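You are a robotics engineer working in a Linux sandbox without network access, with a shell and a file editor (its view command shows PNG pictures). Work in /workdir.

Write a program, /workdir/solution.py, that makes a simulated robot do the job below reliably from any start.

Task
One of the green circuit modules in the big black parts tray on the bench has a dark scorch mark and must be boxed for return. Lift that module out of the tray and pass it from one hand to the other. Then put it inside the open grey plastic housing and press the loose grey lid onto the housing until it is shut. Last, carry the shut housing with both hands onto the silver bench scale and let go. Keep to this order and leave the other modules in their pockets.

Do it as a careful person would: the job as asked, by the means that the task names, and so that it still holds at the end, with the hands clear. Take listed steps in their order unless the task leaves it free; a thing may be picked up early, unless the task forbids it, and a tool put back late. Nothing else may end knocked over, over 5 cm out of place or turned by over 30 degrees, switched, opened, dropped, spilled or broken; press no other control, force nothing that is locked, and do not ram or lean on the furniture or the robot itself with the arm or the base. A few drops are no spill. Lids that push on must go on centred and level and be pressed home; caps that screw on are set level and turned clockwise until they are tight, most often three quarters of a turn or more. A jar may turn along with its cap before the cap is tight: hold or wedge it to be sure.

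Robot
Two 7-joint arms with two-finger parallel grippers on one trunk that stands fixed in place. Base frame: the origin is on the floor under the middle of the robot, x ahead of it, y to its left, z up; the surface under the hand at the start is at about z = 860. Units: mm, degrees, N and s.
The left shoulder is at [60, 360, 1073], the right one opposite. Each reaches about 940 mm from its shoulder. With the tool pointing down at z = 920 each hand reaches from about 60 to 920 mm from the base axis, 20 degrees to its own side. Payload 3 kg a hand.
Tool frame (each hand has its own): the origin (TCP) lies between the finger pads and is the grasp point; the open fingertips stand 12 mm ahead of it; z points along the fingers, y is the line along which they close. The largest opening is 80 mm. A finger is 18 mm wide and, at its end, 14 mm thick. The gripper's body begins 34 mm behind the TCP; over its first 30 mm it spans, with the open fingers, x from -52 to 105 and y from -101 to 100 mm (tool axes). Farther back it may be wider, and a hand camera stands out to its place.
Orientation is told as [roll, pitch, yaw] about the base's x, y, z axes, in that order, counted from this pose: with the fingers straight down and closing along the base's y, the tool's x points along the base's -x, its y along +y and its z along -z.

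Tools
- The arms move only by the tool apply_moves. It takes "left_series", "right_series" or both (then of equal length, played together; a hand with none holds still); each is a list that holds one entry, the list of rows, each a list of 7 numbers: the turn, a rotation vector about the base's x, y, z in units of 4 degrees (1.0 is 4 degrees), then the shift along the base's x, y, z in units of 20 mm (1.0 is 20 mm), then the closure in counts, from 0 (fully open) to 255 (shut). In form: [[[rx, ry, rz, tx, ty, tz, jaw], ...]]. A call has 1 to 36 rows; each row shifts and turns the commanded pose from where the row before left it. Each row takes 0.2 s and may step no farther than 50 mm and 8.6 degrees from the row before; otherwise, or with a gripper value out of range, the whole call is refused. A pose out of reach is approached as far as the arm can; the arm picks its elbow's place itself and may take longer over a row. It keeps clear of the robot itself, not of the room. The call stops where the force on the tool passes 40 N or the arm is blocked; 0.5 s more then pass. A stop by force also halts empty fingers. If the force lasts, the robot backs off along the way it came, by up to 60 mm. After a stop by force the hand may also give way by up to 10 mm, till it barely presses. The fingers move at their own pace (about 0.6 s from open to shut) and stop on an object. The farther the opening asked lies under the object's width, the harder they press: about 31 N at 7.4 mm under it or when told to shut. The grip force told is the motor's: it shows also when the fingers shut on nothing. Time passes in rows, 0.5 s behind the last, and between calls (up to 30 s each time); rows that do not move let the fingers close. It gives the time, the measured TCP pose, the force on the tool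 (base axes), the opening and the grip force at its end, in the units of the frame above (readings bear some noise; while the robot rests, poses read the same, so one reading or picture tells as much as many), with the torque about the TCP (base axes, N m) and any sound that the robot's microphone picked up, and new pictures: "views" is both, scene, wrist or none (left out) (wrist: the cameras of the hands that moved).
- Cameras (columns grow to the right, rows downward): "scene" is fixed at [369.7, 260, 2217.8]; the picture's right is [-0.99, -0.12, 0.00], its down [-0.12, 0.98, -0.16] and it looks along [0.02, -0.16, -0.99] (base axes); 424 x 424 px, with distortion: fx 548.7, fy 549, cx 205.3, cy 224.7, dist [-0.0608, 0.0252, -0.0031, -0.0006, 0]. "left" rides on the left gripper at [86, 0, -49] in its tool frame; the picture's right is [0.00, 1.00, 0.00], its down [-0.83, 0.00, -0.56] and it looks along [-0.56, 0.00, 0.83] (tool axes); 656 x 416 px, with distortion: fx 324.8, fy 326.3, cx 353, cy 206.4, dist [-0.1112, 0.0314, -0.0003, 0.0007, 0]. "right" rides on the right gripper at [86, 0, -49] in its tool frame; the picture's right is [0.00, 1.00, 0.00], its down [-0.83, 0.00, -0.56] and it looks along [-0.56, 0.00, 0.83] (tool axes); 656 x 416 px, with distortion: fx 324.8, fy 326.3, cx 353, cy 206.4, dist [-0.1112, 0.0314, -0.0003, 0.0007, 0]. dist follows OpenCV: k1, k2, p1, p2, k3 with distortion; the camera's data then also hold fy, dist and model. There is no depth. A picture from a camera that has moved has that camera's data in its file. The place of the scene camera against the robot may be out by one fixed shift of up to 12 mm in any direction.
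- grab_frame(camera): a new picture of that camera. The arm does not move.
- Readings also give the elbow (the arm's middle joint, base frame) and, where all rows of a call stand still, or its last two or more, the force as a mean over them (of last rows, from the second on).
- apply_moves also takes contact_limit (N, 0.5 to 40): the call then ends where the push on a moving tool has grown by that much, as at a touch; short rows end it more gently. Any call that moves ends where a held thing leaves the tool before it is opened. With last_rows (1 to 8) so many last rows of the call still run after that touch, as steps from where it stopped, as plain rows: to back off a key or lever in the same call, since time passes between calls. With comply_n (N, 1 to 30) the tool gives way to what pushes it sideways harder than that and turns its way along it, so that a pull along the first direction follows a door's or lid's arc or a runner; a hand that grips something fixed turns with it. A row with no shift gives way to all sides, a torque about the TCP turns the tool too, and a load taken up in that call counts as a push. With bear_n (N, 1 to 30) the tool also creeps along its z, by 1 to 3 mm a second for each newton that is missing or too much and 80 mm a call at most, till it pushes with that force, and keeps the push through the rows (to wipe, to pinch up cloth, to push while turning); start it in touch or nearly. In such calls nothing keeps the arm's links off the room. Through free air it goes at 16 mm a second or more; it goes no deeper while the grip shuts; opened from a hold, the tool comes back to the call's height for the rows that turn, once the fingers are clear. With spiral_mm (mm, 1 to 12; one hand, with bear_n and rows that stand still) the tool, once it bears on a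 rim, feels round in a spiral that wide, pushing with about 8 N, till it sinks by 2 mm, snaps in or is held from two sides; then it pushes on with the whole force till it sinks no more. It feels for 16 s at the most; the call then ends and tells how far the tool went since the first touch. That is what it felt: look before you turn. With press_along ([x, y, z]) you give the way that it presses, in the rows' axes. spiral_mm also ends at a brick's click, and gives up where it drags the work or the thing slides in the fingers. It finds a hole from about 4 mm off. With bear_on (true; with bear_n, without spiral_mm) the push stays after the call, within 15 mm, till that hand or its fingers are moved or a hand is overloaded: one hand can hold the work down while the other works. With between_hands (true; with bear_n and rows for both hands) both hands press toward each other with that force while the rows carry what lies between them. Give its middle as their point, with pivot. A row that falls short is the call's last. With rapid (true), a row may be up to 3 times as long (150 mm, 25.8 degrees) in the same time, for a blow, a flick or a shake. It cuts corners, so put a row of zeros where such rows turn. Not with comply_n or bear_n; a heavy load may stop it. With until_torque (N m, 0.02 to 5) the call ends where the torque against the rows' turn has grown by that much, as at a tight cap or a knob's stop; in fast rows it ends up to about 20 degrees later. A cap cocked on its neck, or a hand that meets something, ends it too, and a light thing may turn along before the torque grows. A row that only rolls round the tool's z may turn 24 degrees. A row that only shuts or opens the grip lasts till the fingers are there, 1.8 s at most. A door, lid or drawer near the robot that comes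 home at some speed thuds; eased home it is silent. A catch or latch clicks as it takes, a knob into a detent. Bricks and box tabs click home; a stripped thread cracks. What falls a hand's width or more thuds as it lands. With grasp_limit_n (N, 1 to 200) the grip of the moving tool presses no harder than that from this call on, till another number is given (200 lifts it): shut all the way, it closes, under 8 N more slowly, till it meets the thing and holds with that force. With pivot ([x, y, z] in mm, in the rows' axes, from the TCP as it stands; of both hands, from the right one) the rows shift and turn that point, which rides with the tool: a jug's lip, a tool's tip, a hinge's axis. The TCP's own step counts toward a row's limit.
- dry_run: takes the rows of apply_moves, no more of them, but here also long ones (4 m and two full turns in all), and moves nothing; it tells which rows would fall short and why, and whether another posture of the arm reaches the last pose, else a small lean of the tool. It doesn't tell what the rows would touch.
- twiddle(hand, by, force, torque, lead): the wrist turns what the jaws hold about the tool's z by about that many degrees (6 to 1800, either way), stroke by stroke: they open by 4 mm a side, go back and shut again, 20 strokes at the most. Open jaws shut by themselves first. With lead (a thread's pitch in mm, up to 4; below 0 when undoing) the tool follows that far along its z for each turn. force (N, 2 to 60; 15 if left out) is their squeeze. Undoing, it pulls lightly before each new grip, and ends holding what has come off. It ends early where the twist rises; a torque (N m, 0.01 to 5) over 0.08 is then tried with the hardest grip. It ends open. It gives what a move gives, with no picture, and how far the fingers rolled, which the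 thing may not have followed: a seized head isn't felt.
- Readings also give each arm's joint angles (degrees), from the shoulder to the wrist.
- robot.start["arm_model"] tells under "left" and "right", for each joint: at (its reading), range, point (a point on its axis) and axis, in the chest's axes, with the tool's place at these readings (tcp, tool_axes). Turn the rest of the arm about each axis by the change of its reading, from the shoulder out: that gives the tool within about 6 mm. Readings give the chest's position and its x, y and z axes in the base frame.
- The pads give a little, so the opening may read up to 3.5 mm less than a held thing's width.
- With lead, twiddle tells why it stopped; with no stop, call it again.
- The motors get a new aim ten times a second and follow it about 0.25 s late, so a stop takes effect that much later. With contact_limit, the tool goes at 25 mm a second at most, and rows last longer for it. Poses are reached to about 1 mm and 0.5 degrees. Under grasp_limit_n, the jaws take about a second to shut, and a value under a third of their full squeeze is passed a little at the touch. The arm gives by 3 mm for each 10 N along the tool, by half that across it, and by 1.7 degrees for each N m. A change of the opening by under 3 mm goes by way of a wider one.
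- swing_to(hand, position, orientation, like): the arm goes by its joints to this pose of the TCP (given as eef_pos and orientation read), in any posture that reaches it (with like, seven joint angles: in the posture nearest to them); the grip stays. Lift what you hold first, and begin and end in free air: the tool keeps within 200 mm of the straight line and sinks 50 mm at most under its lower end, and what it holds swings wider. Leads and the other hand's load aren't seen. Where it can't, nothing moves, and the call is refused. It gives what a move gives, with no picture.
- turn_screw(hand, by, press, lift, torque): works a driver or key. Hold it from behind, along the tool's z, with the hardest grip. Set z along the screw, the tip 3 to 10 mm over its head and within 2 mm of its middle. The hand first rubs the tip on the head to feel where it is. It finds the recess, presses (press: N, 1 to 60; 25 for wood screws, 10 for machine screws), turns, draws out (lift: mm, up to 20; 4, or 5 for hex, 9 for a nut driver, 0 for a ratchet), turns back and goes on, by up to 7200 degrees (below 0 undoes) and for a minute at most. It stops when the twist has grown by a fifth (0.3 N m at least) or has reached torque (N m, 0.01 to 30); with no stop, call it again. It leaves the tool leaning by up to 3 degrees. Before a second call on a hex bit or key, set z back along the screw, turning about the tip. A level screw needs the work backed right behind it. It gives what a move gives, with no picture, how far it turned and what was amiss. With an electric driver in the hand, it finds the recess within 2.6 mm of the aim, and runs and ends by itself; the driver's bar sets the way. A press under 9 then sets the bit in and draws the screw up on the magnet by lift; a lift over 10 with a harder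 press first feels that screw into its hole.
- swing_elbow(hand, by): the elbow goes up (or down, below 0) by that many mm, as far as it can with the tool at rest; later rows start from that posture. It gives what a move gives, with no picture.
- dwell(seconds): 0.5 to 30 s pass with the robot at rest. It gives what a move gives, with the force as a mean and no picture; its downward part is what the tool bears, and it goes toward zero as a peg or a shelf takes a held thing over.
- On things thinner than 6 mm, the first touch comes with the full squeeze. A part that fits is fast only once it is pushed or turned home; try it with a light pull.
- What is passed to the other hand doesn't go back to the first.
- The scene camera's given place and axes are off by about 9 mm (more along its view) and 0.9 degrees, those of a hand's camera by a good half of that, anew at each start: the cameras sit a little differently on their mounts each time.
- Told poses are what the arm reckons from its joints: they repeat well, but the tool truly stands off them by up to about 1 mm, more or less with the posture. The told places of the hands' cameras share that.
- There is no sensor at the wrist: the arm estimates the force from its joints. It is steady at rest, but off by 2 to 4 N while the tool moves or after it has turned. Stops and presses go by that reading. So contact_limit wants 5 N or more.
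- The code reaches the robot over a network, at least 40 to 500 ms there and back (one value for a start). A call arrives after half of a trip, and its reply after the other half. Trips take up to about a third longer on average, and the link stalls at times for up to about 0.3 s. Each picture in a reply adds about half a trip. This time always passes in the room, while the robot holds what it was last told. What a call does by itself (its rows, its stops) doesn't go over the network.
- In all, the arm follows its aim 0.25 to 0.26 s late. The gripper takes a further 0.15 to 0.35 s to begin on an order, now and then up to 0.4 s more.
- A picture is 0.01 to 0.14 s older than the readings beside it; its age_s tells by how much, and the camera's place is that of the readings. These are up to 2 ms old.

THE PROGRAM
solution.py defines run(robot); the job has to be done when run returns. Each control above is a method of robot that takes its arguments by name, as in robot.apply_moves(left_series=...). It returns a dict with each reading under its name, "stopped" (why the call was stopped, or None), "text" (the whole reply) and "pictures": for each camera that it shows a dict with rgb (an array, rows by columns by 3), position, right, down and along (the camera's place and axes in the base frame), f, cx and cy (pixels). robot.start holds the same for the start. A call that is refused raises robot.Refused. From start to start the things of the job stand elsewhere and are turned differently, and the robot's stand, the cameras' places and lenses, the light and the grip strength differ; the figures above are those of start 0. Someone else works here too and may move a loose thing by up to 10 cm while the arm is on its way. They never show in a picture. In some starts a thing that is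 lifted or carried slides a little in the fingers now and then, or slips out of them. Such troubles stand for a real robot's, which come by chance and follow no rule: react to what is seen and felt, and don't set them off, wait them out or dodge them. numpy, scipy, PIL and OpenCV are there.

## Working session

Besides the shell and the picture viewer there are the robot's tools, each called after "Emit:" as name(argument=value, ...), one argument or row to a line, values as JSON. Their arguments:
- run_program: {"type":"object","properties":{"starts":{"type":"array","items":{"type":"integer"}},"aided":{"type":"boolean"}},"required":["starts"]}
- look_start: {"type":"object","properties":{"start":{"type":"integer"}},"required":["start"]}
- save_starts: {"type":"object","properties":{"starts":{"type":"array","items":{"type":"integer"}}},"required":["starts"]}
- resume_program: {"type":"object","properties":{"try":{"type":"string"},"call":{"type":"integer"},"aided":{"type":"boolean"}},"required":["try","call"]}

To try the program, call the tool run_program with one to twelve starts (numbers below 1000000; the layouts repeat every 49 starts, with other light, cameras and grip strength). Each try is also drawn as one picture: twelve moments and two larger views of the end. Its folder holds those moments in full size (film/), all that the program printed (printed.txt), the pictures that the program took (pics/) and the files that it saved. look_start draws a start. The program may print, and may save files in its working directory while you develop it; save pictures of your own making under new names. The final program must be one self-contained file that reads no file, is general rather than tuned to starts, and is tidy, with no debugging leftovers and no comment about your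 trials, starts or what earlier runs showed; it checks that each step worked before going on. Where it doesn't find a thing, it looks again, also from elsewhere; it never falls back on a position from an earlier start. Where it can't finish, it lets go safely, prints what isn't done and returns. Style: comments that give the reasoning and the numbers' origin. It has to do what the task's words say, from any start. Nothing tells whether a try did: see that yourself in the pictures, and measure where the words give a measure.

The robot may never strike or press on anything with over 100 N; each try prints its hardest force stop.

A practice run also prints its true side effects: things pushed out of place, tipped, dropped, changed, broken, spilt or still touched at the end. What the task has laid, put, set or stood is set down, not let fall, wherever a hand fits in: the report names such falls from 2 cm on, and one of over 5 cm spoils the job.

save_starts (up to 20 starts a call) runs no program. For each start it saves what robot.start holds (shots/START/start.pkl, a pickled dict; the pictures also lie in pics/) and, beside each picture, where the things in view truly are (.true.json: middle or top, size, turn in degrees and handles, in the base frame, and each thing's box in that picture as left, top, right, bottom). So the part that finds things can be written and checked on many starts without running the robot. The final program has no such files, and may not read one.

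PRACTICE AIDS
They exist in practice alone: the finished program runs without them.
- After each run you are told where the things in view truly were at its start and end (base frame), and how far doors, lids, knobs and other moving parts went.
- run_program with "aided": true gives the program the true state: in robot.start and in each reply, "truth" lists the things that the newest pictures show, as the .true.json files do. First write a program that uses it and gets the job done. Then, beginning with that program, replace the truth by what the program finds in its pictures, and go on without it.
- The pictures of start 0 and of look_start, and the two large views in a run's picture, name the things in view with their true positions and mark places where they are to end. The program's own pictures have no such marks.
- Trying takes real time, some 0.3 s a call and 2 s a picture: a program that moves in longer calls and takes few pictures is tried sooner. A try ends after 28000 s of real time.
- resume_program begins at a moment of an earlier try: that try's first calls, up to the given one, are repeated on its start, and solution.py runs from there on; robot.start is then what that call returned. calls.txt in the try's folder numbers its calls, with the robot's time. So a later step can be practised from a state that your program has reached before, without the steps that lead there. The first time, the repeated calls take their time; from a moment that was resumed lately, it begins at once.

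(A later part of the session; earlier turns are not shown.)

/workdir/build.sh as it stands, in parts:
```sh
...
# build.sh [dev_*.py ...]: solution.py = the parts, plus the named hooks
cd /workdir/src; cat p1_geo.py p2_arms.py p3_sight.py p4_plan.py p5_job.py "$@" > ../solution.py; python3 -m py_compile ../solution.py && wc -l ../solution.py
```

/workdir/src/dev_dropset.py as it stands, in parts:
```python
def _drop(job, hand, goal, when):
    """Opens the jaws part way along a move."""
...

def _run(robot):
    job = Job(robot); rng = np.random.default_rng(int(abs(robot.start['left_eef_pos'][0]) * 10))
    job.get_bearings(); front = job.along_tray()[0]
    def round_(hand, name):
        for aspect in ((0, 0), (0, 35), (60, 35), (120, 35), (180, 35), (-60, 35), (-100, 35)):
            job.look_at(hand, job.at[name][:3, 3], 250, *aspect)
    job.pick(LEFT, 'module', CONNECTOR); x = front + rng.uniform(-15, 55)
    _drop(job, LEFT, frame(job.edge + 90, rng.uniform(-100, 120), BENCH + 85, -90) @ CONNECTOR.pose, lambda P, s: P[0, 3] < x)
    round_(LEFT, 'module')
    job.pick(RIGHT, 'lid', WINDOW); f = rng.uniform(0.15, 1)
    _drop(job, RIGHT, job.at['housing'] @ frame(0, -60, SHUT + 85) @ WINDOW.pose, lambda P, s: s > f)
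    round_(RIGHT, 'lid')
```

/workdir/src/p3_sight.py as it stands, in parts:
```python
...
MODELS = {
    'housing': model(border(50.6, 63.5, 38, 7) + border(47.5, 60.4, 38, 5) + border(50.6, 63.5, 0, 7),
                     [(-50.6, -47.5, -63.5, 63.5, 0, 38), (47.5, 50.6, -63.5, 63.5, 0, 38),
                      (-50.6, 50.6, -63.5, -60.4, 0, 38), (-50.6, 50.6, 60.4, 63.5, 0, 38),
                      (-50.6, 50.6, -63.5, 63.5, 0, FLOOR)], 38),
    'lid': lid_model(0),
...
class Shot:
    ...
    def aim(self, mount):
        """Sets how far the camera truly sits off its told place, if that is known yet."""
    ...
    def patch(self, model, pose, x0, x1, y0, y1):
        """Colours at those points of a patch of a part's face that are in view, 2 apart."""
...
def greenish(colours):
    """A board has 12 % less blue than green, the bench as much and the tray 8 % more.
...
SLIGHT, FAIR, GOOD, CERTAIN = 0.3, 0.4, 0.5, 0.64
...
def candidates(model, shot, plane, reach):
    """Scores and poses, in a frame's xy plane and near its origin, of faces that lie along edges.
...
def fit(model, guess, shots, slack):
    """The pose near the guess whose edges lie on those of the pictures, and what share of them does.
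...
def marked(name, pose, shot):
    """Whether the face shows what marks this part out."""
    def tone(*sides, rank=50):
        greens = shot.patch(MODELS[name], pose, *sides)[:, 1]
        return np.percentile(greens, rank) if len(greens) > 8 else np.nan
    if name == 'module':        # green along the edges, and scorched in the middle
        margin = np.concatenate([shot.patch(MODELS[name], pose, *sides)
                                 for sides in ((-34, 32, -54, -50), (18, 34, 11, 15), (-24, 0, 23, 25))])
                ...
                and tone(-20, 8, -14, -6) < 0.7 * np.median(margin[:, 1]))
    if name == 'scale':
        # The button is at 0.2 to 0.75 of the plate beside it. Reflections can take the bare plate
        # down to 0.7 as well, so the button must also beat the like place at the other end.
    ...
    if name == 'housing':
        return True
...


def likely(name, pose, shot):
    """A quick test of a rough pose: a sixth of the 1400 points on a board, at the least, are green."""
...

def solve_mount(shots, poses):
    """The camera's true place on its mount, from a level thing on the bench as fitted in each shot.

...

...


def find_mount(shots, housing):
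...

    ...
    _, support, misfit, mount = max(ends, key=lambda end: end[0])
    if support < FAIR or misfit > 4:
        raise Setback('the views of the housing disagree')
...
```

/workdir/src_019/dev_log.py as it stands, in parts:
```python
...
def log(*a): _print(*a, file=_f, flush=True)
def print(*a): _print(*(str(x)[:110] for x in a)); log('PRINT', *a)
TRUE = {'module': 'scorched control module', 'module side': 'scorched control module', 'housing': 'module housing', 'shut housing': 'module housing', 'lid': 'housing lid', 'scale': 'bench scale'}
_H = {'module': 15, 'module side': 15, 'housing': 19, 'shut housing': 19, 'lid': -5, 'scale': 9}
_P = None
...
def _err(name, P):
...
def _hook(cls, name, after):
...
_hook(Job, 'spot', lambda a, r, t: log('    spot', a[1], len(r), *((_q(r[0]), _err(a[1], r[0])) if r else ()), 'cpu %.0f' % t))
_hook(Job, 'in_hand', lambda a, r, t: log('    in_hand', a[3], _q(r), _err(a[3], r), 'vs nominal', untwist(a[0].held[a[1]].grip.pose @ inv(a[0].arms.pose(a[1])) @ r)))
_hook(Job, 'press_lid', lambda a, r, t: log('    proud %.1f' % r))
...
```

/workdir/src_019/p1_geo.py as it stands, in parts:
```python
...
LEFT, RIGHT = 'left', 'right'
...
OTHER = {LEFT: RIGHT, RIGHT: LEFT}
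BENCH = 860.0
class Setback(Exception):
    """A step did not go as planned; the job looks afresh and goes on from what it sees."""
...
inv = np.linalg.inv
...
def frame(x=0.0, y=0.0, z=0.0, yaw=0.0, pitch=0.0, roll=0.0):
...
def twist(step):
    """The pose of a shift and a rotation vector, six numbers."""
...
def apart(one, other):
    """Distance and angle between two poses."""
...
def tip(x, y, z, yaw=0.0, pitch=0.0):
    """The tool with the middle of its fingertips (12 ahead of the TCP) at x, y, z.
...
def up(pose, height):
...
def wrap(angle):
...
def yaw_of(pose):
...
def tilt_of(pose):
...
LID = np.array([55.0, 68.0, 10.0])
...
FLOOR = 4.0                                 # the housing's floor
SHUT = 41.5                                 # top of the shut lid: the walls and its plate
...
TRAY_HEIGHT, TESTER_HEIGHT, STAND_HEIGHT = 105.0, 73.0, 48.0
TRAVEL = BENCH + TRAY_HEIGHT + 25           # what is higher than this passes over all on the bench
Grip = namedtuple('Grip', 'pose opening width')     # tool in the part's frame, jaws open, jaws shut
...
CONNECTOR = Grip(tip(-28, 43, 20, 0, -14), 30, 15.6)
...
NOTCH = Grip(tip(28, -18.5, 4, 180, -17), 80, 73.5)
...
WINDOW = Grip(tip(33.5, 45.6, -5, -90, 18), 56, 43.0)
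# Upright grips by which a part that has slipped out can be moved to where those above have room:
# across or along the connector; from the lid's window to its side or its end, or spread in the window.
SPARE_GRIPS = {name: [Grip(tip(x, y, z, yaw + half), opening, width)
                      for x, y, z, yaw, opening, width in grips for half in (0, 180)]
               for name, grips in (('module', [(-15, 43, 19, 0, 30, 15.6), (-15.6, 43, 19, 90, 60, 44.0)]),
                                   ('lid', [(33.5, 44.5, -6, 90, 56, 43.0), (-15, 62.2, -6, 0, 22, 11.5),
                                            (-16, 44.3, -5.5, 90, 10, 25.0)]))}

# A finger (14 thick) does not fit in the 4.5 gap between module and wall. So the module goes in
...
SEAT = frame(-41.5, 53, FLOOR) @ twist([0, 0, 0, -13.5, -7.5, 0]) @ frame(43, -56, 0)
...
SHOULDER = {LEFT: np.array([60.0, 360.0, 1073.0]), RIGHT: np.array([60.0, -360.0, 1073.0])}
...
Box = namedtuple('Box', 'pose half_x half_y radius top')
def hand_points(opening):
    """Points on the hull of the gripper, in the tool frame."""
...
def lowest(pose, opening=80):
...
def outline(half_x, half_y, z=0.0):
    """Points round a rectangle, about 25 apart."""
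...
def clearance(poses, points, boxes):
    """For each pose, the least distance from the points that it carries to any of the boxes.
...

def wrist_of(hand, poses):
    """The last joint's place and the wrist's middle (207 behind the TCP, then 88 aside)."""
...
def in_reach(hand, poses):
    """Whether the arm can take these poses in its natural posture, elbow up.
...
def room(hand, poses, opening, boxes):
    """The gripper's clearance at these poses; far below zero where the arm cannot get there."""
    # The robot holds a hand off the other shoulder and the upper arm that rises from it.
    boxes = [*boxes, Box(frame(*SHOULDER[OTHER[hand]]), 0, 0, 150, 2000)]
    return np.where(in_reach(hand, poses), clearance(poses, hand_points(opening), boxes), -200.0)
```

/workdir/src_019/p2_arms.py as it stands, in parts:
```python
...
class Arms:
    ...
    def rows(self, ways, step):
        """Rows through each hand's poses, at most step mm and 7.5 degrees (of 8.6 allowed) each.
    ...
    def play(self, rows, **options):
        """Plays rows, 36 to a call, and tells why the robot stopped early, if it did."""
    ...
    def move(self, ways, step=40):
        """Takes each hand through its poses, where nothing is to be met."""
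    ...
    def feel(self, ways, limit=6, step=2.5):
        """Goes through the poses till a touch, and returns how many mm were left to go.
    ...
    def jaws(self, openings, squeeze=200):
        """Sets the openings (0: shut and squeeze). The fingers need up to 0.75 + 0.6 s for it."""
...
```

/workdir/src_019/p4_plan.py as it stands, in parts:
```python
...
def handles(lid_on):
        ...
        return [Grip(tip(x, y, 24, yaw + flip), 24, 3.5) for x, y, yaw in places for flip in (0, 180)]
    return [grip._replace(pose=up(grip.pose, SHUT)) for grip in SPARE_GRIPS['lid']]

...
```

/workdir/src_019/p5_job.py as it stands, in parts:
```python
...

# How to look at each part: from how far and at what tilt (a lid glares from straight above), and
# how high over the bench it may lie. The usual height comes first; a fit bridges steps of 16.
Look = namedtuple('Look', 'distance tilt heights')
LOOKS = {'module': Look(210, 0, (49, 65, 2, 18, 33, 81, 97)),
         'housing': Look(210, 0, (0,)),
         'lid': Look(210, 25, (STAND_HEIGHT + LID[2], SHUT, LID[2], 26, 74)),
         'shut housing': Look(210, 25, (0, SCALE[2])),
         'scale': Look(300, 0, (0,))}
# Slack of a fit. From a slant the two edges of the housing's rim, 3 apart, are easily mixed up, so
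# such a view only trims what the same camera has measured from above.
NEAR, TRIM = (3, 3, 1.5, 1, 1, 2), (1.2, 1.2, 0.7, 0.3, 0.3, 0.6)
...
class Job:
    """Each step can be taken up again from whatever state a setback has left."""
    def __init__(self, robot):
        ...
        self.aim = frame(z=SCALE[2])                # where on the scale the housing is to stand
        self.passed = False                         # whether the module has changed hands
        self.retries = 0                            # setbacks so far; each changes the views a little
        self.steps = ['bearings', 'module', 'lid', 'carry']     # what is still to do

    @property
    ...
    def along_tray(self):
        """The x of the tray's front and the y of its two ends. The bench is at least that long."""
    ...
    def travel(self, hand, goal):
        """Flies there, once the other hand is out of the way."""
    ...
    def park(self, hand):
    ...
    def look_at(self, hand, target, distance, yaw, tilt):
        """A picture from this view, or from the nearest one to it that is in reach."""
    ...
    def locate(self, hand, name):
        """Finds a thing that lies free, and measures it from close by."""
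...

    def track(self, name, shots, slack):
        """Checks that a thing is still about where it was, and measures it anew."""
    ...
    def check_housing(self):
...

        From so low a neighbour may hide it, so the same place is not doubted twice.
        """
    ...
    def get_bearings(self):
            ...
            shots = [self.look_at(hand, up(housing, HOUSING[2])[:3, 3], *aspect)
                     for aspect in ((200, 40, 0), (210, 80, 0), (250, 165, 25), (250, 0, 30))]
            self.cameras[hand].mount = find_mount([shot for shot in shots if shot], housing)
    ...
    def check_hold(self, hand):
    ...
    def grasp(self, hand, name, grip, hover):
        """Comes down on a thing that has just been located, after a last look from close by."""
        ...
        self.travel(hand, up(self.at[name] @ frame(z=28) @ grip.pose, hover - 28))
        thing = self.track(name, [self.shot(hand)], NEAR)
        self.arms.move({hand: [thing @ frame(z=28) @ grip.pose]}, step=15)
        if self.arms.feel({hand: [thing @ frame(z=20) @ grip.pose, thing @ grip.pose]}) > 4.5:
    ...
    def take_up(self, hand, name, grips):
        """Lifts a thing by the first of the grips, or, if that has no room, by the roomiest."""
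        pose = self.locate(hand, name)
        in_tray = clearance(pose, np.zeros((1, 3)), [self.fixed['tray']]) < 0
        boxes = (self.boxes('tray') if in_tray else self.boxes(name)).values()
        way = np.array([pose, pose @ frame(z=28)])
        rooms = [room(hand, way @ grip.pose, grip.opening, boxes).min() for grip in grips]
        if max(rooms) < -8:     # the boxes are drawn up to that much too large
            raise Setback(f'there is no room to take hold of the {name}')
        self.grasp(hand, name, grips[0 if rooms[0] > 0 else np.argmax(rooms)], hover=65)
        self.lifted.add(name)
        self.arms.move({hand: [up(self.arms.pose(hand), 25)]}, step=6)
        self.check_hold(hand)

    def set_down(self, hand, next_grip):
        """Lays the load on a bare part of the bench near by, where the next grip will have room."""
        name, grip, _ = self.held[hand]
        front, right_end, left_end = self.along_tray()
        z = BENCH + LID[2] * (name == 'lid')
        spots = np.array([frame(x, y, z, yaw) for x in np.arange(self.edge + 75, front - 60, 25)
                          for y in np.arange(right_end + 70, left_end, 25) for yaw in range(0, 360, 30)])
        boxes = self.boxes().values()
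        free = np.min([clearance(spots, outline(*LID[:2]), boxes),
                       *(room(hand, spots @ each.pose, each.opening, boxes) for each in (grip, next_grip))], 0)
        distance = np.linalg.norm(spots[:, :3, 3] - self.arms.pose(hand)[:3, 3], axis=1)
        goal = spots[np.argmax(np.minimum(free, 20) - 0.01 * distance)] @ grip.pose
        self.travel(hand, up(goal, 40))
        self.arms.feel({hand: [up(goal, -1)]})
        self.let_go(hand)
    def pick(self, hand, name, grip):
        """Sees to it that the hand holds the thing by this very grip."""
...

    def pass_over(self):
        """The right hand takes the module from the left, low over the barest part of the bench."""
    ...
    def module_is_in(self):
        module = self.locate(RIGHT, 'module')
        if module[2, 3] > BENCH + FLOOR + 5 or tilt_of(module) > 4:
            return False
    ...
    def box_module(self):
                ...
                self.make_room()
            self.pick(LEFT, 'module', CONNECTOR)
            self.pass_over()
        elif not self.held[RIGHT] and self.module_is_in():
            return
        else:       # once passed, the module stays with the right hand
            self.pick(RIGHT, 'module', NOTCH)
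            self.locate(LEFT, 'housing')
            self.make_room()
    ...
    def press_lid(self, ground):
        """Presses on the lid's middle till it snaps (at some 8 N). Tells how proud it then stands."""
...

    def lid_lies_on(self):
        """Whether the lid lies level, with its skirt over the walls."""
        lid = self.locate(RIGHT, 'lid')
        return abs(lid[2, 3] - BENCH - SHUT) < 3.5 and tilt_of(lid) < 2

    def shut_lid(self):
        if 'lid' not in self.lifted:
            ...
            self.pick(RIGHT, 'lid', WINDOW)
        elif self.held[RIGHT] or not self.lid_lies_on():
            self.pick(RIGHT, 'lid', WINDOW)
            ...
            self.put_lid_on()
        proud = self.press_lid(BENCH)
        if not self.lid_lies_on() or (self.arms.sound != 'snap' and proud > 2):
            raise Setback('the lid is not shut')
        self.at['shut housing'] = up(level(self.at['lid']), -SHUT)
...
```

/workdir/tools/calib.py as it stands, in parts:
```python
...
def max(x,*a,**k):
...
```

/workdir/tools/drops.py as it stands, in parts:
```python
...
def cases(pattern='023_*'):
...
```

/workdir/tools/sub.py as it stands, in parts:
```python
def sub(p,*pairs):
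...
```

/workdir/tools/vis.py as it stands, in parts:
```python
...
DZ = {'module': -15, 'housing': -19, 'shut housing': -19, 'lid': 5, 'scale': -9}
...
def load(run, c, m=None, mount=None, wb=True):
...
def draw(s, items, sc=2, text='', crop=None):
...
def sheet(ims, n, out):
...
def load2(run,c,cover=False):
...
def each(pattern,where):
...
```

```bash
cd /workdir && export OMP_NUM_THREADS=1; (timeout 1500 python3 tools/calib.py 0 '014_*' '017_*' '018_*' >/tmp/c0.txt; timeout 1500 python3 tools/calib.py 1 '014_*' '017_*' '018_*' >/tmp/c1.txt ) > /dev/null 2>&1 &
cd /workdir && sleep 3; python3 - <<'E'
import sys; sys.path.insert(0,'tools')
from sub import sub
sub('p1_geo.py',
('''# Upright grips by which a part that has slipped out can be moved to where those above have room:
# across or along the connector; from the lid's window to its side or its end, or spread in the window.
SPARE_GRIPS = {name: [Grip(tip(x, y, z, yaw + half), opening, width)
                      for x, y, z, yaw, opening, width in grips for half in (0, 180)]
               for name, grips in (('module', [(-15, 43, 19, 0, 30, 15.6), (-15.6, 43, 19, 90, 60, 44.0)]),
                                   ('lid', [(33.5, 44.5, -6, 90, 56, 43.0), (-15, 62.2, -6, 0, 22, 11.5),
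                                            (-16, 44.3, -5.5, 90, 10, 25.0)]))}
''','''# Of a module that lies face down: across the tab beside the notch, leaning far out to turn it over.
TAB = Grip(tip(16, 40, 5, 90, 56) @ frame(z=12), 68, 54.0)


def variants(pitches, *grips):
    """Grips either way round and at each pitch, raised by as much as a fingertip's corner then dips."""
    return [Grip(tip(x, y, z + 8 * abs(np.sin(np.radians(pitch))), yaw + half, pitch), opening, width)
            for pitch in pitches for x, y, z, yaw, opening, width in grips for half in (0, 180)]


# Grips by which a part that has slipped out can be moved to where those above have room. It may
# lean on something, so a pitch lets the hand stay upright. They go across or along the connector;
# across the tab or from the notch; from the lid's window to its side or its end, or spread in it.
PITCHES = (0, 18, -18, 36, -36)
LID_GRIPS = (33.5, 44.5, -6, 90, 56, 43.0), (-15, 62.2, -6, 0, 22, 11.5), (-16, 44.3, -5.5, 90, 10, 25.0)
SPARE_GRIPS = {
    'module': variants(PITCHES, *((x, 43, 18, 0, 30, 15.6) for x in (-15, -28, -2)), (-15.6, 43, 18, 90, 60, 44.0)),
    'module back': variants(PITCHES, (16, 38, -3, 90, 68, 54.0), (-28, -18.5, 0, 0, 80, 73.5)),
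    'lid': variants(PITCHES[:3], *LID_GRIPS)}
'''),
('''def wrist_of(hand, poses):''','''def hollow(box, wall, floor):
    """An open box as its four walls, of this thickness, and a floor so high over the bench."""
    x, y = box.half_x + box.radius, box.half_y + box.radius
    return [box._replace(top=BENCH + floor),
            *(Box(box.pose @ frame(x=side * (x - wall / 2)), wall / 2, y, 0, box.top) for side in (-1, 1)),
            *(Box(box.pose @ frame(y=side * (y - wall / 2)), x, wall / 2, 0, box.top) for side in (-1, 1))]


def wrist_of(hand, poses):'''),
('''    # The robot holds a hand off the other shoulder and the upper arm that rises from it.
    boxes = [*boxes, Box(frame(*SHOULDER[OTHER[hand]]), 0, 0, 150, 2000)]
    return np.where(in_reach(hand, poses), clearance(poses, hand_points(opening), boxes), -200.0)
''','''    # The robot holds the hand 150 off the other shoulder and its upper arm, and the wrist's middle 260.
    shoulder = SHOULDER[OTHER[hand]]
    least = np.minimum(clearance(poses, hand_points(opening), [*boxes, Box(frame(*shoulder), 0, 0, 150, 2000)]),
                       np.linalg.norm(wrist_of(hand, poses)[1] - shoulder, axis=-1) - 260)
    return np.where(in_reach(hand, poses), least, -200.0)
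'''))
sub('p4_plan.py',("""for grip in SPARE_GRIPS['lid']]""","""for grip in variants([0], *LID_GRIPS)]"""))
sub('p3_sight.py',
('''    if support < FAIR or misfit > 4:''','''    if support < GOOD or misfit > 4:'''),
('''    if name == 'scale':
        # The button''','''    if name == 'module back':   # plain green
        face = shot.patch(MODELS[name], pose, -36, 36, -50, 12)
        return (len(face) > 200 and greenish(face).mean() > 0.8
                and np.ptp(np.percentile(face[:, 1], (5, 95))) < 0.4 * np.median(face[:, 1]))
    if name == 'scale':
        # The button'''),
('''def solve_mount(''','''# The slants at which a fallen part is searched for. None is over 15 degrees from the nearest.
SLANTS = [frame(yaw=yaw, pitch=tilt) for tilt, count in ((0, 1), (20, 6), (40, 12), (60, 12))
          for yaw in np.arange(count) * 360 / count]


def squareness(shot, pose):
    """How squarely a picture looks on a frame's xy plane: 1 from in front, 0 from its side."""
    eye = (inv(pose) @ shot.pose)[:3, 3]
    return eye[2] / np.linalg.norm(eye)


def confirm(name, guess, shots):
    """The pose near the guess on which pictures from several sides agree, and its support.

    A single picture tells a slant poorly; together they leave a wrong one little support.
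    """
    pose = fit(MODELS[name], guess, shots, (5, 5, 8, 5, 5, 2.5))[0]
    pose, support = fit(MODELS[name], pose, shots, (2, 2, 2, 2, 2, 1))
    marks = [marked(name, pose, shot) for shot in shots if squareness(shot, pose) > 0.5]
    return pose, support * (sum(marks) > len(marks) / 2)


def search(name, shots, place):
    """The best supported pose, at any slant, of a part that lies near this place; and its support."""
    rough = []
    for slant, offset in itertools.product(SLANTS, range(-90, 91, 18)):
        plane = frame(*place[:2], BENCH + 50) @ slant @ frame(z=offset)
        shot = max(shots, key=lambda shot: squareness(shot, plane))
        rough += [(score, pose, shot) for score, pose in itertools.islice(candidates(MODELS[name], shot, plane, 190), 8)
                  if BENCH - 8 < pose[2, 3] < TRAVEL and likely(name, pose, shot)]
    tried, found = [], [(frame(*place), 0.0)]
    for _, guess, shot in sorted(rough, key=lambda entry: -entry[0]):
        if len(tried) < 35 and all(max(apart(guess, other)) > 14 for other in tried):
            tried.append(guess)
            found.append(confirm(name, fit(MODELS[name], guess, [shot], (6, 6, 12, 10, 10, 4))[0], shots))
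    return max(found, key=lambda pair: pair[1])


def solve_mount('''))
E
cat > /tmp/t7.py <<'E'
import sys; sys.path.insert(0,'/workdir/tools')
from drops import *
for run,name,cs,t,at in cases():
    if run[-3:]+name[0] not in sys.argv[1:]: continue
    shots=[load2(run,c) for c in cs]; t0=time.time()
    if run[-3:]=='191' and name=='module':
        for s in shots: s.aim(s.m['mount']@frame(5.9,-.1,-.3))
    for face in (('module','module back') if name=='module' else (name,)):
        P,q=search(face,shots,at[:3,3])
        print(run,face,'%.2f'%q,(P@frame(z=-DZ[name] if face==name else -5))[:3,3]-t['centre'],'yaw %.0f tilt %.0f/%d'%(wrap(yaw_of(P)-t['yaw']),tilt_of(P),t['tilt']),'t%.0f'%(time.time()-t0),flush=True)
E
OMP_NUM_THREADS=1 timeout 560 python3 /tmp/t7.py 195m 191m 197m
```

```text
023_start191 module 0.50 [-0.6  1.3 -0.8] yaw 1 tilt 36/37 t92
023_start191 module back 0.00 [-90.6 -55.5 -38. ] yaw 31 tilt 0/37 t171
023_start195 module 0.00 [ 38.7 -36.8  46. ] yaw 128 tilt 0/153 t86
023_start195 module back 0.22 [ -1.4   3.2 -10.8] yaw 177 tilt 16/153 t146
023_start197 module 0.31 [-3.8 -0.  -8.7] yaw 0 tilt 41/34 t83
023_start197 module back 0.00 [-114.6    2.3  -36. ] yaw 38 tilt 0/34 t150
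```

```bash
cd /workdir && rm -f view/*.png; cat > /tmp/t8.py <<'E'
import sys; sys.path.insert(0,'/workdir/tools')
from drops import *
for run,name,cs,t,at in cases('023_start195'):
    if name!='module': continue
    shots=[load2(run,c) for c in cs]; M=MODELS['module back']; R=[]
    for a in range(0,360,30):
      for y in (0,):
        G=frame(*t['centre'])@twist([0,0,0,27*np.cos(np.radians(a)),27*np.sin(np.radians(a)),0])@frame(z=5,yaw=t['yaw']+180)
        P=fit(M,G,shots,(5,5,8,8,8,3))[0]; P,q=fit(M,P,shots,(2,2,2,2,2,1)); R.append((q,P)); print(a,'%.2f'%q,(P@frame(z=-5))[:3,3]-t['centre'],tilt_of(P),[bool(marked('module back',P,s)) for s in shots])
    q,P=max(R,key=lambda r:r[0])
    print([ '%.2f'%squareness(s,P) for s in shots],['%.2f'%fit(M,P,[s],(1,1,1,1,1,1))[1] for s in shots])
    sheet([draw(s,[(M,P,(0,0,255))],2,crop=(520,460)) for s in shots],3,'a.png')
    pickle.dump(P,open('/tmp/P195.pkl','wb'))
E
OMP_NUM_THREADS=1 python3 /tmp/t8.py; grep '!\|FAIL' /tmp/c0.txt; wc -l /tmp/c0.txt
```

```text
0 0.33 [4.7 3.9 4.1] 13.582946752716635 [True, False, False, False, False, False]
30 0.51 [ 0.2  1.5 -0.8] 26.77657756262285 [True, True, False, False, False, True]
60 0.51 [ 0.2  1.5 -0.8] 26.806776713538063 [True, True, False, False, False, True]
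90 0.51 [ 0.2  1.5 -0.8] 26.806606132635277 [True, True, False, False, False, True]
120 0.51 [ 0.2  1.5 -0.8] 26.806648679013097 [True, True, False, False, False, True]
150 0.51 [ 0.2  1.5 -0.8] 26.80627994556863 [True, True, False, False, False, True]
180 0.51 [ 0.2  1.5 -0.8] 26.805627549709914 [True, True, False, False, False, True]
210 0.31 [ 3.2  2.1 -1.4] 13.23857380990564 [True, True, False, False, False, True]
240 0.30 [ 3.4  2.1 -1.4] 12.849713202949825 [True, True, False, False, False, True]
270 0.28 [ 4.1  2.5 -0.8] 9.998647810112102 [True, True, False, False, False, False]
300 0.29 [ 3.8  2.1 -1.9] 11.135118738453823 [True, True, False, False, False, False]
330 0.37 [3.5 2.7 2.2] 17.41881764451045 [True, True, False, False, False, False]
['0.91', '0.67', '0.87', '1.00', '0.93', '0.61'] ['0.54', '0.53', '0.60', '0.68', '0.44', '0.64']
25 /tmp/c0.txt
```

View /workdir/view/a.png

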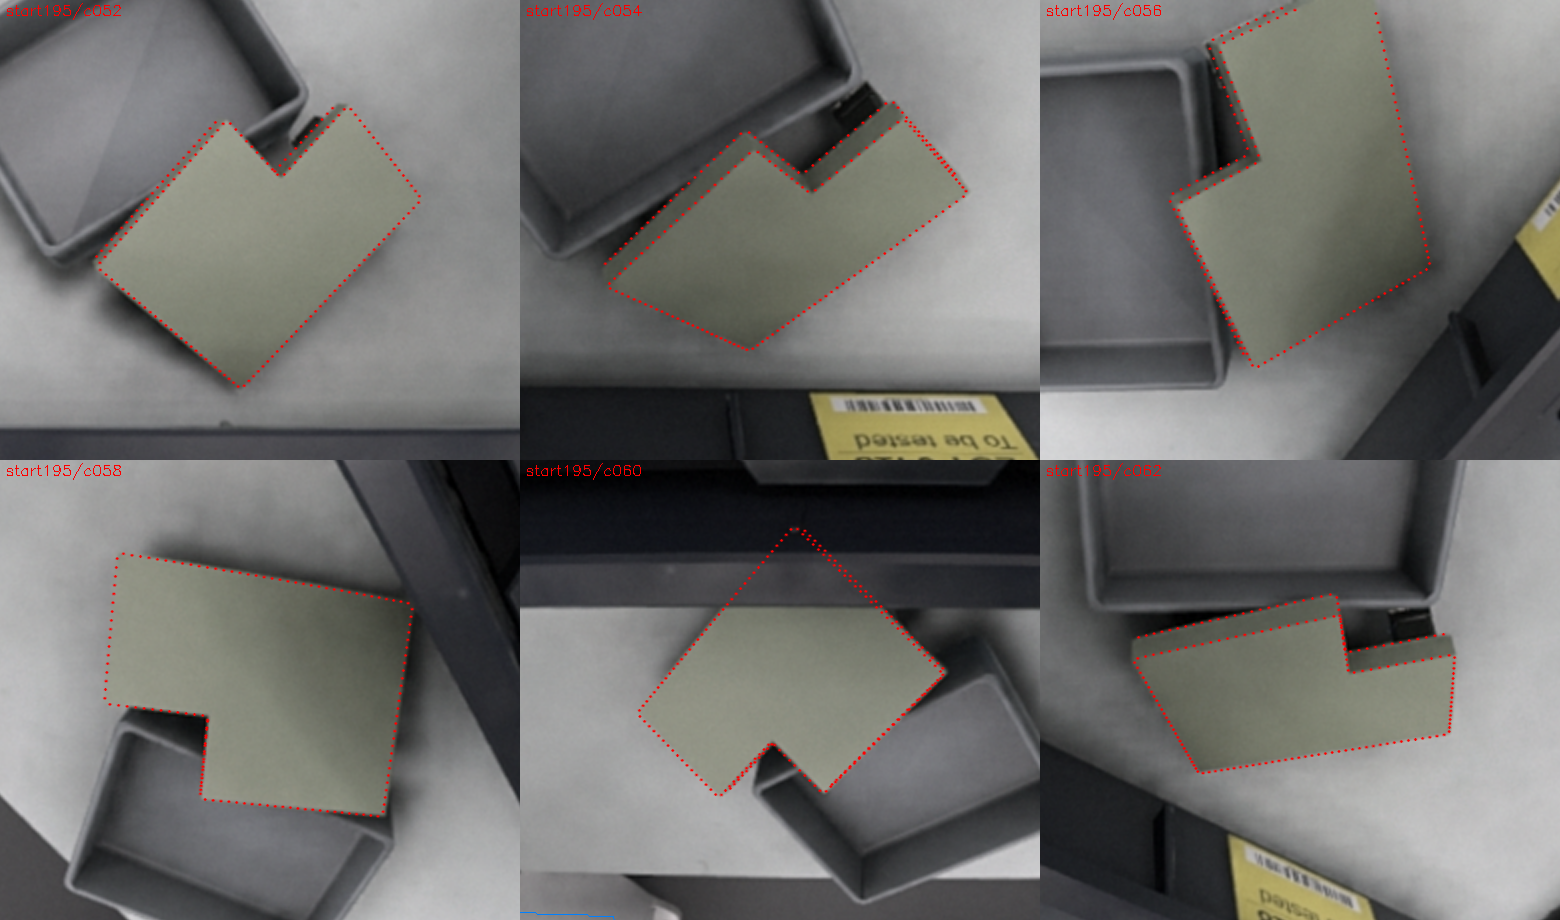

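```bash
cd /workdir && cat > /tmp/t9.py <<'E'
import sys; sys.path.insert(0,'/workdir/tools')
from drops import *
P=pickle.load(open('/tmp/P195.pkl','rb'))
for run,name,cs,t,at in cases():
    if name!='module' or run[-3:] not in ('195','185','190','192'): continue
    shots=[load2(run,c) for c in cs]
    if run[-3:]=='195': print('back',['%.2f'%greenish(s.patch(MODELS['module back'],P,-36,36,-50,12)).mean() for s in shots]); continue
    Q=pickle.load(open(f'/tmp/rough/fit_{run}_{name}.pkl','rb'))[0][5]
    print('face',['%.2f'%greenish(s.patch(MODELS['module back'],Q,-36,36,-50,12)).mean() for s in shots])
    T=frame(*[x['centre'] for x in shots[0].m['truth'] if 'module' in x['name'] and 'scorch' not in x['name'] and 'hous' not in x['name']][0])@frame(z=-15) if any('module' in x['name'] and 'scorch' not in x['name'] and 'hous' not in x['name'] for x in shots[0].m['truth']) else None
    if T is not None: print('neighbour',['%.2f'%greenish(s.patch(MODELS['module back'],T,-36,36,-50,12)).mean() for s in shots], confirm('module back',T,shots)[1], fit(MODELS['module back'],T,shots,(2,2,2,2,2,1))[1], [bool(marked('module',T,s)) for s in shots])
E
OMP_NUM_THREADS=1 python3 /tmp/t9.py 2>&1 | grep -v Warn
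```

```text
  if T is not None: print('neighbour',['%.2f'%greenish(s.patch(MODELS['module back'],T,-36,36,-50,12)).mean() for s in shots], confirm('module back',T,shots)[1], fit(MODELS['module back'],T,shots,(2,2,2,2,2,1))[1], [bool(marked('module',T,s)) for s in shots])
  ret = ret.dtype.type(ret / rcount)
face ['0.41', '0.45', '0.40', '0.37', '0.35', '0.45']
neighbour ['0.73', '0.72', '0.71', '0.69', 'nan', '0.65'] 0.0 0.4026333078927092 [False, True, False, False, False, False]
face ['0.39', '0.33', '0.36', '0.36', '0.33', '0.41']
neighbour ['0.64', '0.73', '0.67', '0.72', 'nan', '0.67'] 0.0 0.38019809008425376 [False, False, False, False, False, False]
face ['0.48', '0.50', '0.50', '0.45', '0.43', '0.51']
neighbour ['0.68', '0.69', '0.71', '0.74', 'nan', '0.67'] 0.0 0.4518598548882691 [False, False, False, False, False, False]
back ['1.00', '1.00', '1.00', '1.00', '0.86', '1.00']
```

```bash
cd /workdir && python3 - <<'E'
import sys; sys.path.insert(0,'tools')
from sub import sub
sub('p3_sight.py',
('''    if name == 'module back':   # plain green
        face = shot.patch(MODELS[name], pose, -36, 36, -50, 12)
        return (len(face) > 200 and greenish(face).mean() > 0.8
                and np.ptp(np.percentile(face[:, 1], (5, 95))) < 0.4 * np.median(face[:, 1]))
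''','''    if name == 'module back':   # green all over, where parts cover a quarter of a module's face
        face = shot.patch(MODELS[name], pose, -36, 36, -50, 12)
        return len(face) > 200 and greenish(face).mean() > 0.9
'''),
('sum(marks) > len(marks) / 2','sum(marks) > len(marks) / 3'))

sub('p5_job.py',
('''# How to look at each part: from how far and at what tilt (a lid glares from straight above), and
# how high over the bench it may lie. The usual height comes first; a fit bridges steps of 16.
Look = namedtuple('Look', 'distance tilt heights')
LOOKS = {'module': Look(210, 0, (49, 65, 2, 18, 33, 81, 97)),
         'housing': Look(210, 0, (0,)),
         'lid': Look(210, 25, (STAND_HEIGHT + LID[2], SHUT, LID[2], 26, 74)),
''','''# How to look at each part: from how far and at what tilt (a lid glares from straight above), and
# how high over the bench it may lie.
Look = namedtuple('Look', 'distance tilt heights')
LOOKS = {'module': Look(210, 0, (49,)),
         'housing': Look(210, 0, (0,)),
         'lid': Look(210, 25, (STAND_HEIGHT + LID[2], LID[2])),
'''),
('''# Slack of a fit. From''','''# Yaws and tilts of views from all round. The first three are steep enough to see into the housing.
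ROUND = ((0, 0), (60, 20), (140, 20), (0, 35), (-60, 35), (-100, 35), (100, 40), (180, 35))
# Slack of a fit. From'''),
('''        self.passed = False     ''','''        self.side = 'module'                        # 'module back' while it lies face down
        self.passed = False     '''),
('''        self.retries = 0                            # setbacks so far; each changes the views a little
''','''        self.retries = 0                            # setbacks so far; each changes the views a little
        self.fumbles = 0                            # tries in a row to take hold of a thing
'''),
('''    def track(self, name, shots, slack):''','''    def inspect(self, hand, name):
        """Finds a part that has left the fingers, and so may lean on something or lie face down."""
        sides = [name] + [side for side in ('module', 'module back') if 'module' in name and side != name]
        for shift in ((0, 0, 0), (-130, 0, 0), (0, 150, 0), (0, -150, 0)):     # it may have tumbled
            place = self.at[name][:3, 3] + shift
            for _ in range(2):
                views = filter(None, (self.look_at(hand, place, 240, *aspect) for aspect in ROUND))
                shots = list(itertools.islice(views, 3))
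                if not shots:
                    break
                side, (pose, support) = name, confirm(name, self.at[name], shots)
                if support < GOOD:      # not as it was left
                    shots += views
                    for other in sides:
                        found = search(other, shots, place) if support < GOOD else (pose, support)
                        if found[1] > support:
                            side, (pose, support) = other, found
                if support > FAIR + 0.05:
                    self.at[side] = pose
                    if side == name:
                        return pose
                    self.side = side
                    self.lifted.add(side)
                    raise Setback('the module lies the other way up')
                if not support:
                    break
                place = pose[:3, 3]     # a glimpse from the edge of the pictures is worth a second round
        raise Setback(f'the {name} is nowhere to be seen')

    def track(self, name, shots, slack):'''),
('''((200, 40, 0), (210, 80, 0), (250, 165, 25), (250, 0, 30))]''','''((210, 0, 0), (200, 40, 0), (210, 80, 0), (250, 0, 30), (250, 165, 25))]'''),
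('''        thing = self.track(name, [self.shot(hand)], NEAR)
''','''        shot = self.shot(hand)
        thing = self.track(name, [shot], NEAR) if squareness(shot, self.at[name]) > 0.6 else self.at[name]
'''),
('''        """Lifts a thing by the first of the grips, or, if that has no room, by the roomiest."""
        pose = self.locate(hand, name)
        in_tray = clearance(pose, np.zeros((1, 3)), [self.fixed['tray']]) < 0
        boxes = (self.boxes('tray') if in_tray else self.boxes(name)).values()
        way = np.array([pose, pose @ frame(z=28)])
        rooms = [room(hand, way @ grip.pose, grip.opening, boxes).min() for grip in grips]
        if max(rooms) < -8:     # the boxes are drawn up to that much too large
            raise Setback(f'there is no room to take hold of the {name}')
        self.grasp(hand, name, grips[0 if rooms[0] > 0 else np.argmax(rooms)], hover=65)
        self.lifted.add(name)
''','''        """Lifts a thing by the first of the grips if that has room, else by the best of the others."""
        pose = self.inspect(hand, name) if name in self.lifted else self.locate(hand, name)
        # Fingers go down to 1 over the bench and 3 over the insert (66 up), so both are put lower.
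        boxes = [*self.boxes(name, 'tray', 'housing').values(), Box(np.eye(4), 2000, 2000, 0, BENCH - 3),
                 *hollow(self.fixed['tray'], 26, 60), *hollow(self.boxes()['housing'], 3, FLOOR)]
        way = np.array([pose, pose @ frame(z=28)])
        rooms = np.array([room(hand, way @ grip.pose, grip.opening, boxes).min() for grip in grips])
        if rooms.max() < -8:    # the boxes are drawn up to that much too large
            raise Setback(f'there is no room to take hold of the {name}')
        # The more upright the hand, in the room and on the thing, the surer its hold.
        merit = np.minimum(rooms, 12) + [0.05 * (tilt_of(pose @ grip.pose) + tilt_of(grip.pose)) for grip in grips]
        merit[0] += 100 * (rooms[0] > 0)
        choices = [grips[i] for i in np.argsort(-merit) if rooms[i] >= min(0, rooms.max())]
        self.fumbles += 1
        self.grasp(hand, name, choices[(self.fumbles - 1) // 2 % len(choices)], hover=65)      # each gets two tries
        self.fumbles = 0
        self.lifted.add(name)
'''),
('''    def set_down(self, hand, next_grip):
        """Lays the load on a bare part of the bench near by, where the next grip will have room."""
        name, grip, _ = self.held[hand]
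        front, right_end, left_end = self.along_tray()
        z = BENCH + LID[2] * (name == 'lid')
        spots = np.array([frame(x, y, z, yaw) for x in np.arange(self.edge + 75, front - 60, 25)
                          for y in np.arange(right_end + 70, left_end, 25) for yaw in range(0, 360, 30)])
        boxes = self.boxes().values()
        free = np.min([clearance(spots, outline(*LID[:2]), boxes),
                       *(room(hand, spots @ each.pose, each.opening, boxes) for each in (grip, next_grip))], 0)
        distance = np.linalg.norm(spots[:, :3, 3] - self.arms.pose(hand)[:3, 3], axis=1)
        goal = spots[np.argmax(np.minimum(free, 20) - 0.01 * distance)] @ grip.pose
        self.travel(hand, up(goal, 40))
''','''    def bare_spot(self, hand, grips):
        """A pose on the bench near by, where a part and the hand at all these grips have room."""
        front, right_end, left_end = self.along_tray()
        spots = np.array([frame(x, y, BENCH, yaw) for x in np.arange(self.edge + 75, front - 60, 25)
                          for y in np.arange(right_end + 70, left_end, 25) for yaw in range(0, 360, 30)])
        boxes = self.boxes().values()
        free = np.min([clearance(spots, outline(*LID[:2]), boxes),
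                       *(room(hand, spots @ grip.pose, grip.opening, boxes) for grip in grips)], 0)
        distance = np.linalg.norm(spots[:, :3, 3] - self.arms.pose(hand)[:3, 3], axis=1)
        return spots[np.argmax(np.minimum(free, 20) - 0.01 * distance)]

    def set_down(self, hand, next_grip):
        """Lays the load on the bench, where the next grip will have room."""
        name, grip, _ = self.held[hand]
        underside = {'module': 0, 'module back': 20, 'lid': LID[2]}[name]
        goal = up(self.bare_spot(hand, [grip, next_grip]), underside) @ grip.pose
        self.travel(hand, up(goal, 40))
'''),
('''    def pass_over(self):''','''    def turn_over(self, hand, next_grip):
        """Turns the module face up, like a page.

        The hand swings it through 116 degrees, as far as the camera can go without meeting the
        bench, and stands it on its far edge. Then the grip is eased, so that the module pivots
        between the pads while it is lowered about that edge. It is let go with 8 mm to sink.
        """
        def tool(angle):
            held = frame(y=-56, roll=angle) @ frame(y=56) @ FLIP @ TAB.pose
            return held @ frame(pitch=@@@)
        raise NotImplementedError

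    def pick_module(self, hand, grip):
        if self.side == 'module back':
            self.pick(hand, self.side, TAB)
            self.turn_over(hand, grip)
        self.pick(hand, 'module', grip)

    def pass_over(self):'''),
('''        module = self.locate(RIGHT, 'module')
        if module''','''        module = self.inspect(RIGHT, 'module')
        if module'''),
('''            self.pick(LEFT, 'module', CONNECTOR)
''','''            self.pick_module(LEFT, CONNECTOR)
'''),
('''        elif not self.held[RIGHT] and self.module_is_in():''','''        elif not self.held[RIGHT] and self.side == 'module' and self.module_is_in():'''),
('''            self.pick(RIGHT, 'module', NOTCH)
''','''            self.pick_module(RIGHT, NOTCH)
'''),
('''    def lid_lies_on(self):
        """Whether the lid lies level, with its skirt over the walls."""
        lid = self.locate(RIGHT, 'lid')
        return abs(lid[2, 3] - BENCH - SHUT) < 3.5 and tilt_of(lid) < 2

''',''),
('''        elif self.held[RIGHT] or not self.lid_lies_on():''','''        elif self.held[RIGHT] or self.arms.sound != 'snap':'''),
('''        proud = self.press_lid(BENCH)
        if not self.lid_lies_on() or (self.arms.sound != 'snap' and proud > 2):
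''','''        proud = self.press_lid(BENCH)
        if self.arms.sound != 'snap' and abs(proud) > 2:    # perched on the walls, it stands 6 proud
'''))
E
grep '!\|FAIL' /tmp/c0.txt /tmp/c1.txt; wc -l /tmp/c?.txt; awk '{for(i=1;i<=NF;i++) if($i ~ /^min/) print $i}' /tmp/c0.txt /tmp/c1.txt | sort | head -4
```

```text
  28 /tmp/c0.txt
   2 /tmp/c1.txt
  30 total
min0.69
min0.73
min0.74
min0.74
```

```bash
cd /workdir && ls shots | head -3; python3 - <<'E'
import pickle,glob
s=pickle.load(open(sorted(glob.glob('shots/*/start.pkl'))[0],'rb'))
m=s['arm_model']['left']
print(m.keys() if isinstance(m,dict) else m)
for k,v in m.items(): print(k,v)
E
grep -ho "J\[[^]]*\]" runs/019_*/log.txt runs/023_*/log.txt | tr -d 'J[],' | awk '{for(i=1;i<=7;i++){if(NR==1||$i<mn[i])mn[i]=$i; if(NR==1||$i>mx[i])mx[i]=$i}} END{for(i=1;i<=7;i++)print i,mn[i],mx[i]}'; cat tools/armgap2.py | head -40
```

```text
0
1
10
dict_keys(['at', 'range', 'point', 'axis', 'slides', 'tcp', 'tool_axes'])
at [9.89, -5.61, 5.8, 116.05, 0.52, 69.58, 15.52]
range [[-164.0, 164.0], [-99.0, 99.0], [-164.0, 164.0], [6.0, 174.0], [-164.0, 164.0], [-33.0, 179.0], [-209.0, 119.0]]
point [[60.0, 360.0, 0.0], [60.0, 360.0, 0.0], [29.6, 365.3, 314.5], [108.6, 343.1, 322.5], [482.9, 238.6, 265.5], [482.9, 238.6, 265.5], [567.7, 215.3, 158.5]]
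axis [[0.0, 0.0, -1.0], [0.1718, 0.9851, 0.0], [0.0963, -0.0168, -0.9952], [0.2701, 0.9628, 0.0099], [-0.903, 0.2497, 0.3496], [0.267, 0.9637, 0.0014], [0.0004, -0.0016, 1.0]]
slides [False, False, False, False, False, False, False]
tcp [567.6, 215.5, 58.5]
tool_axes [[-1.0, -0.0005, 0.0004], [-0.0005, 1.0, 0.0016], [-0.0004, 0.0016, -1.0]]
1 -143 131
2 -63 68
3 -145 130
4 45 172
5 -70 56
6 10 122
7 -186 102
import pickle,glob,re,sys,numpy as np
from scipy.spatial.transform import Rotation as R
S=pickle.load(open(sorted(glob.glob('/workdir/shots/*/start.pkl'))[0],'rb'))['arm_model']
def fk(h,J):
    m=S[h]; P=np.array(m['point']+[m['tcp']],float); A=np.array(m['axis'],float)
    for i in range(7):
        r=R.from_rotvec(A[i]/np.linalg.norm(A[i])*(J[i]-m['at'][i]),degrees=True)
        P[i+1:]=P[i]+r.apply(P[i+1:]-P[i])
        if i<6: A[i+1:]=r.apply(A[i+1:])
    P[:,2]+=1073; ax=(P[7]-P[6])/np.linalg.norm(P[7]-P[6]); j=P[7]-207*ax
    side=A[5]*(1 if h=='right' else -1)   # toward the other arm at rest
    f=A[4]*np.sign(A[4]@(P[4]-P[3]))
    return {'base':(P[0],P[0]-(0,0,280)),'sh':(P[0]-60*A[1],P[0]+60*A[1]),'upper':(P[0],P[2]),'elbow':(P[3]-60*A[3],P[3]+60*A[3]),'fore':(P[4]-310*f,P[4]-210*f),
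      'brack':(P[4]+80*side-200*f,P[4]+80*side),'wrist':(P[4],j),'hand':(j,P[7]-110*ax)},P[7]
def seg(a,b):
    t=np.linspace(0,1,15)[:,None]; p=a[0]+t*(a[1]-a[0]); q=b[0]+t*(b[1]-b[0])
    return np.linalg.norm(p[:,None]-q,axis=-1).min()
if __name__=='__main__':
  out=[]
  for d in sorted(g for a in sys.argv[1:] for g in glob.glob('/workdir/runs/'+a)):
    for l in open(d+'/log.txt'):
        if 'carry_over.bear' in l:
            Js=[eval(x) for x in re.findall(r'J(\[.*?\])',l)]
            L,tl=fk('left',Js[0]); Rr,tr=fk('right',Js[1])
            D={(a,b):seg(L[a],Rr[b]) for a in L for b in Rr}
            out.append((d.split('/')[-1],l.split()[0],'BLOCK' if 'blocked' in l else '',D,Js))
  for e in out:
    if e[2]:
        print(e[:3])
        for k in sorted(e[3],key=e[3].get)[:9]:
            o=sorted((int(x[3][k]),x[0][4:]) for x in out if not x[2])[:4]; print('   ',k,int(e[3][k]),o)
```

```bash
cd /workdir && python3 - <<'E'
import sys; sys.path.insert(0,'tools')
from sub import sub
s=open('src/p5_job.py').read()
a=s.index('    def turn_over'); b=s.index('    def pick_module')
s=s[:a]+'''    def turn_over(self, hand, next_grip):
        """Turns the module face up, like a page.

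        The hand swings it over till it stands on its far edge at 64 degrees; the camera, which is
        then underneath, allows no more. There the grip is eased, so that the module can pivot
        between the pads while it is lowered about that edge and the hand comes upright.
        """
        def tool(angle):
            # The arc is 2 wider than the pads' distance from the edge, which is drawn, not pushed.
            pads = (frame(y=-56, roll=angle) @ frame(-16, 98, 5))[:3, 3]
            return tip(*pads, -90, -60 * (angle - 8) / 56) @ frame(z=12)
        arc = np.array([tool(angle) for angle in range(64, 7, -8)])
        spot = self.bare_spot(hand, [TAB._replace(pose=pose) for pose in arc[::7]] + [next_grip])
        # In mid-swing the module hangs 96 straight down.
        here = self.arms.pose(hand)
        self.arms.move({hand: [up(here, TRAVEL + 100 - here[2, 3])]}, step=15)
        self.travel(hand, up(spot @ arc[0], TRAVEL + 100 - (spot @ arc[0])[2, 3]))
        self.arms.move({hand: [up(spot @ arc[0], 25)]}, step=12)
        self.arms.feel({hand: [spot @ arc[0]]})
        self.check_hold(hand)
        self.arms.jaws({hand: 0}, squeeze=6)
        self.arms.play(self.arms.rows({hand: [self.arms.pose(hand), *spot @ arc[1:]]}, 4))
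        self.held[hand], self.side, self.at['module'] = None, 'module', spot
        self.arms.jaws({hand: TAB.opening})
        self.arms.move({hand: [up(self.arms.pose(hand), 45)]}, step=12)

'''+s[b:]
open('src/p5_job.py','w').write(s)
sub('dev_log.py',
("TRUE = {'module':","TRUE = {'module back': 'scorched control module', 'module':"),
("_H = {'module': 15,","_H = {'module back': -5, 'module': 15,"),
("_hook(Job, 'in_hand'","""_confirm = confirm
def confirm(name, guess, shots):
    r = _confirm(name, guess, shots)
    if sys._getframe(1).f_code.co_name == 'inspect': log('    confirm', name, 'q%.2f' % r[1], _err(name, r[0]))
    return r
_search = search
def search(name, shots, place):
    t = time.process_time(); r = _search(name, shots, place); log('    SEARCH', name, len(shots), 'Q%.2f' % r[1], _err(name, r[0]).replace('err', 'e'), 'cpu %.0f' % (time.process_time() - t)); return r
_grasp = Job.grasp
def _g(job, hand, name, grip, hover):
    if name in job.lifted: log('    GRIP', name, (grip.pose @ frame(z=12))[:3, 3], 'w', grip.width, 'pitch %.0f' % (180 - tilt_of(grip.pose)), 'lean %.0f' % (180 - tilt_of(job.at[name] @ grip.pose)))
    return _grasp(job, hand, name, grip, hover)
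Job.grasp = _g
_hook(Job, 'in_hand'"""))
s=open('src/dev_dropset.py').read()
open('src/dev_drop.py','w').write(s[:s.index('def _run(robot)')]+'''
_DONE = set()
def _inject(name, act):
    fn = getattr(Job, name)
    def wrapped(job, *a):
        if name not in _DONE and name in _MODES:
            _DONE.add(name); act(job, np.random.default_rng(int(abs(job.arms.robot.start['left_eef_pos'][0]) * 10) + _SEED)); raise Setback('injected drop')
        return fn(job, *a)
    setattr(Job, name, wrapped)
def _a(job, rng):
    x = job.along_tray()[0] + rng.uniform(*_RANGE)
    _drop(job, LEFT, frame(job.edge + 90, rng.uniform(-100, 120), BENCH + 85, -90) @ CONNECTOR.pose, lambda P, s: P[0, 3] < x)
def _b(job, rng):
    f = rng.uniform(0.2, 1.2); job.park(LEFT)
    _drop(job, RIGHT, up(job.at['housing'] @ SEAT @ NOTCH.pose, 80), lambda P, s: s > f)
def _c(job, rng):
    f = rng.uniform(0.1, 1.1)
    _drop(job, RIGHT, job.at['housing'] @ frame(0, -60, SHUT + 85) @ WINDOW.pose, lambda P, s: s > f)
_inject('pass_over', _a); _inject('put_module_in', _b); _inject('put_lid_on', _c)
''')
E
cat > src/dev_mode.py <<'E'
_MODES, _RANGE, _SEED = ('pass_over',), (-15, 55), 0
E
cat > src/dev_flip.py <<'E'

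def _run(robot):
    """resume test: module face down on the bench"""
    job = Job(robot)
    m = pickle.load(open('/workdir/runs/019_start182/c%03d.pkl' % _C, 'rb'))
E
rm src/dev_flip.py; ./build.sh dev_log.py dev_drop.py dev_mode.py; python3 - <<'E'
exec(open('/workdir/src/p1_geo.py').read())
np.set_printoptions(precision=2,suppress=True)
FLIP=frame(z=10,pitch=180)
def tool(angle):
    pads = (frame(y=-56, roll=angle) @ frame(-16, 98, 5))[:3, 3]
    return tip(*pads, -90, -60 * (angle - 8) / 56) @ frame(z=12)
print(tool(64)); print(frame(y=-56,roll=64)@frame(y=56)@FLIP@TAB.pose)
print([round(lowest(tool(a),68),1) for a in range(64,7,-8)])
rest=frame(y=-56,roll=11)@frame(y=56); print(lowest(rest@TAB.pose,68), lowest(up(TAB.pose,20),68), [round(lowest(g.pose,g.opening),1) for g in SPARE_GRIPS['module']][::8])
E
(python3 tools/plansim.py 1 > /tmp/p1.txt 2>&1 &) ; grep '!\|FAIL' /tmp/c0.txt /tmp/c1.txt; wc -l /tmp/c?.txt
```

```text
1794 ../solution.py
[[ -0.     1.     0.   -16.  ]
 [  0.5    0.    -0.87 -17.53]
 [ -0.87   0.    -0.5   90.27]
 [  0.     0.     0.     1.  ]]
[[  0.     1.     0.   -16.  ]
 [  0.5   -0.    -0.87 -18.41]
 [ -0.87   0.    -0.5   88.48]
 [  0.     0.     0.     1.  ]]
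[np.float64(30.0), np.float64(41.7), np.float64(49.4), np.float64(51.8), np.float64(41.5), np.float64(30.3), np.float64(18.6), np.float64(6.6)]
8.37655706846912 7.053726883321428 [np.float64(18.0), np.float64(17.7), np.float64(17.7), np.float64(17.4), np.float64(17.4)]
  32 /tmp/c0.txt
   2 /tmp/c1.txt
  34 total
```

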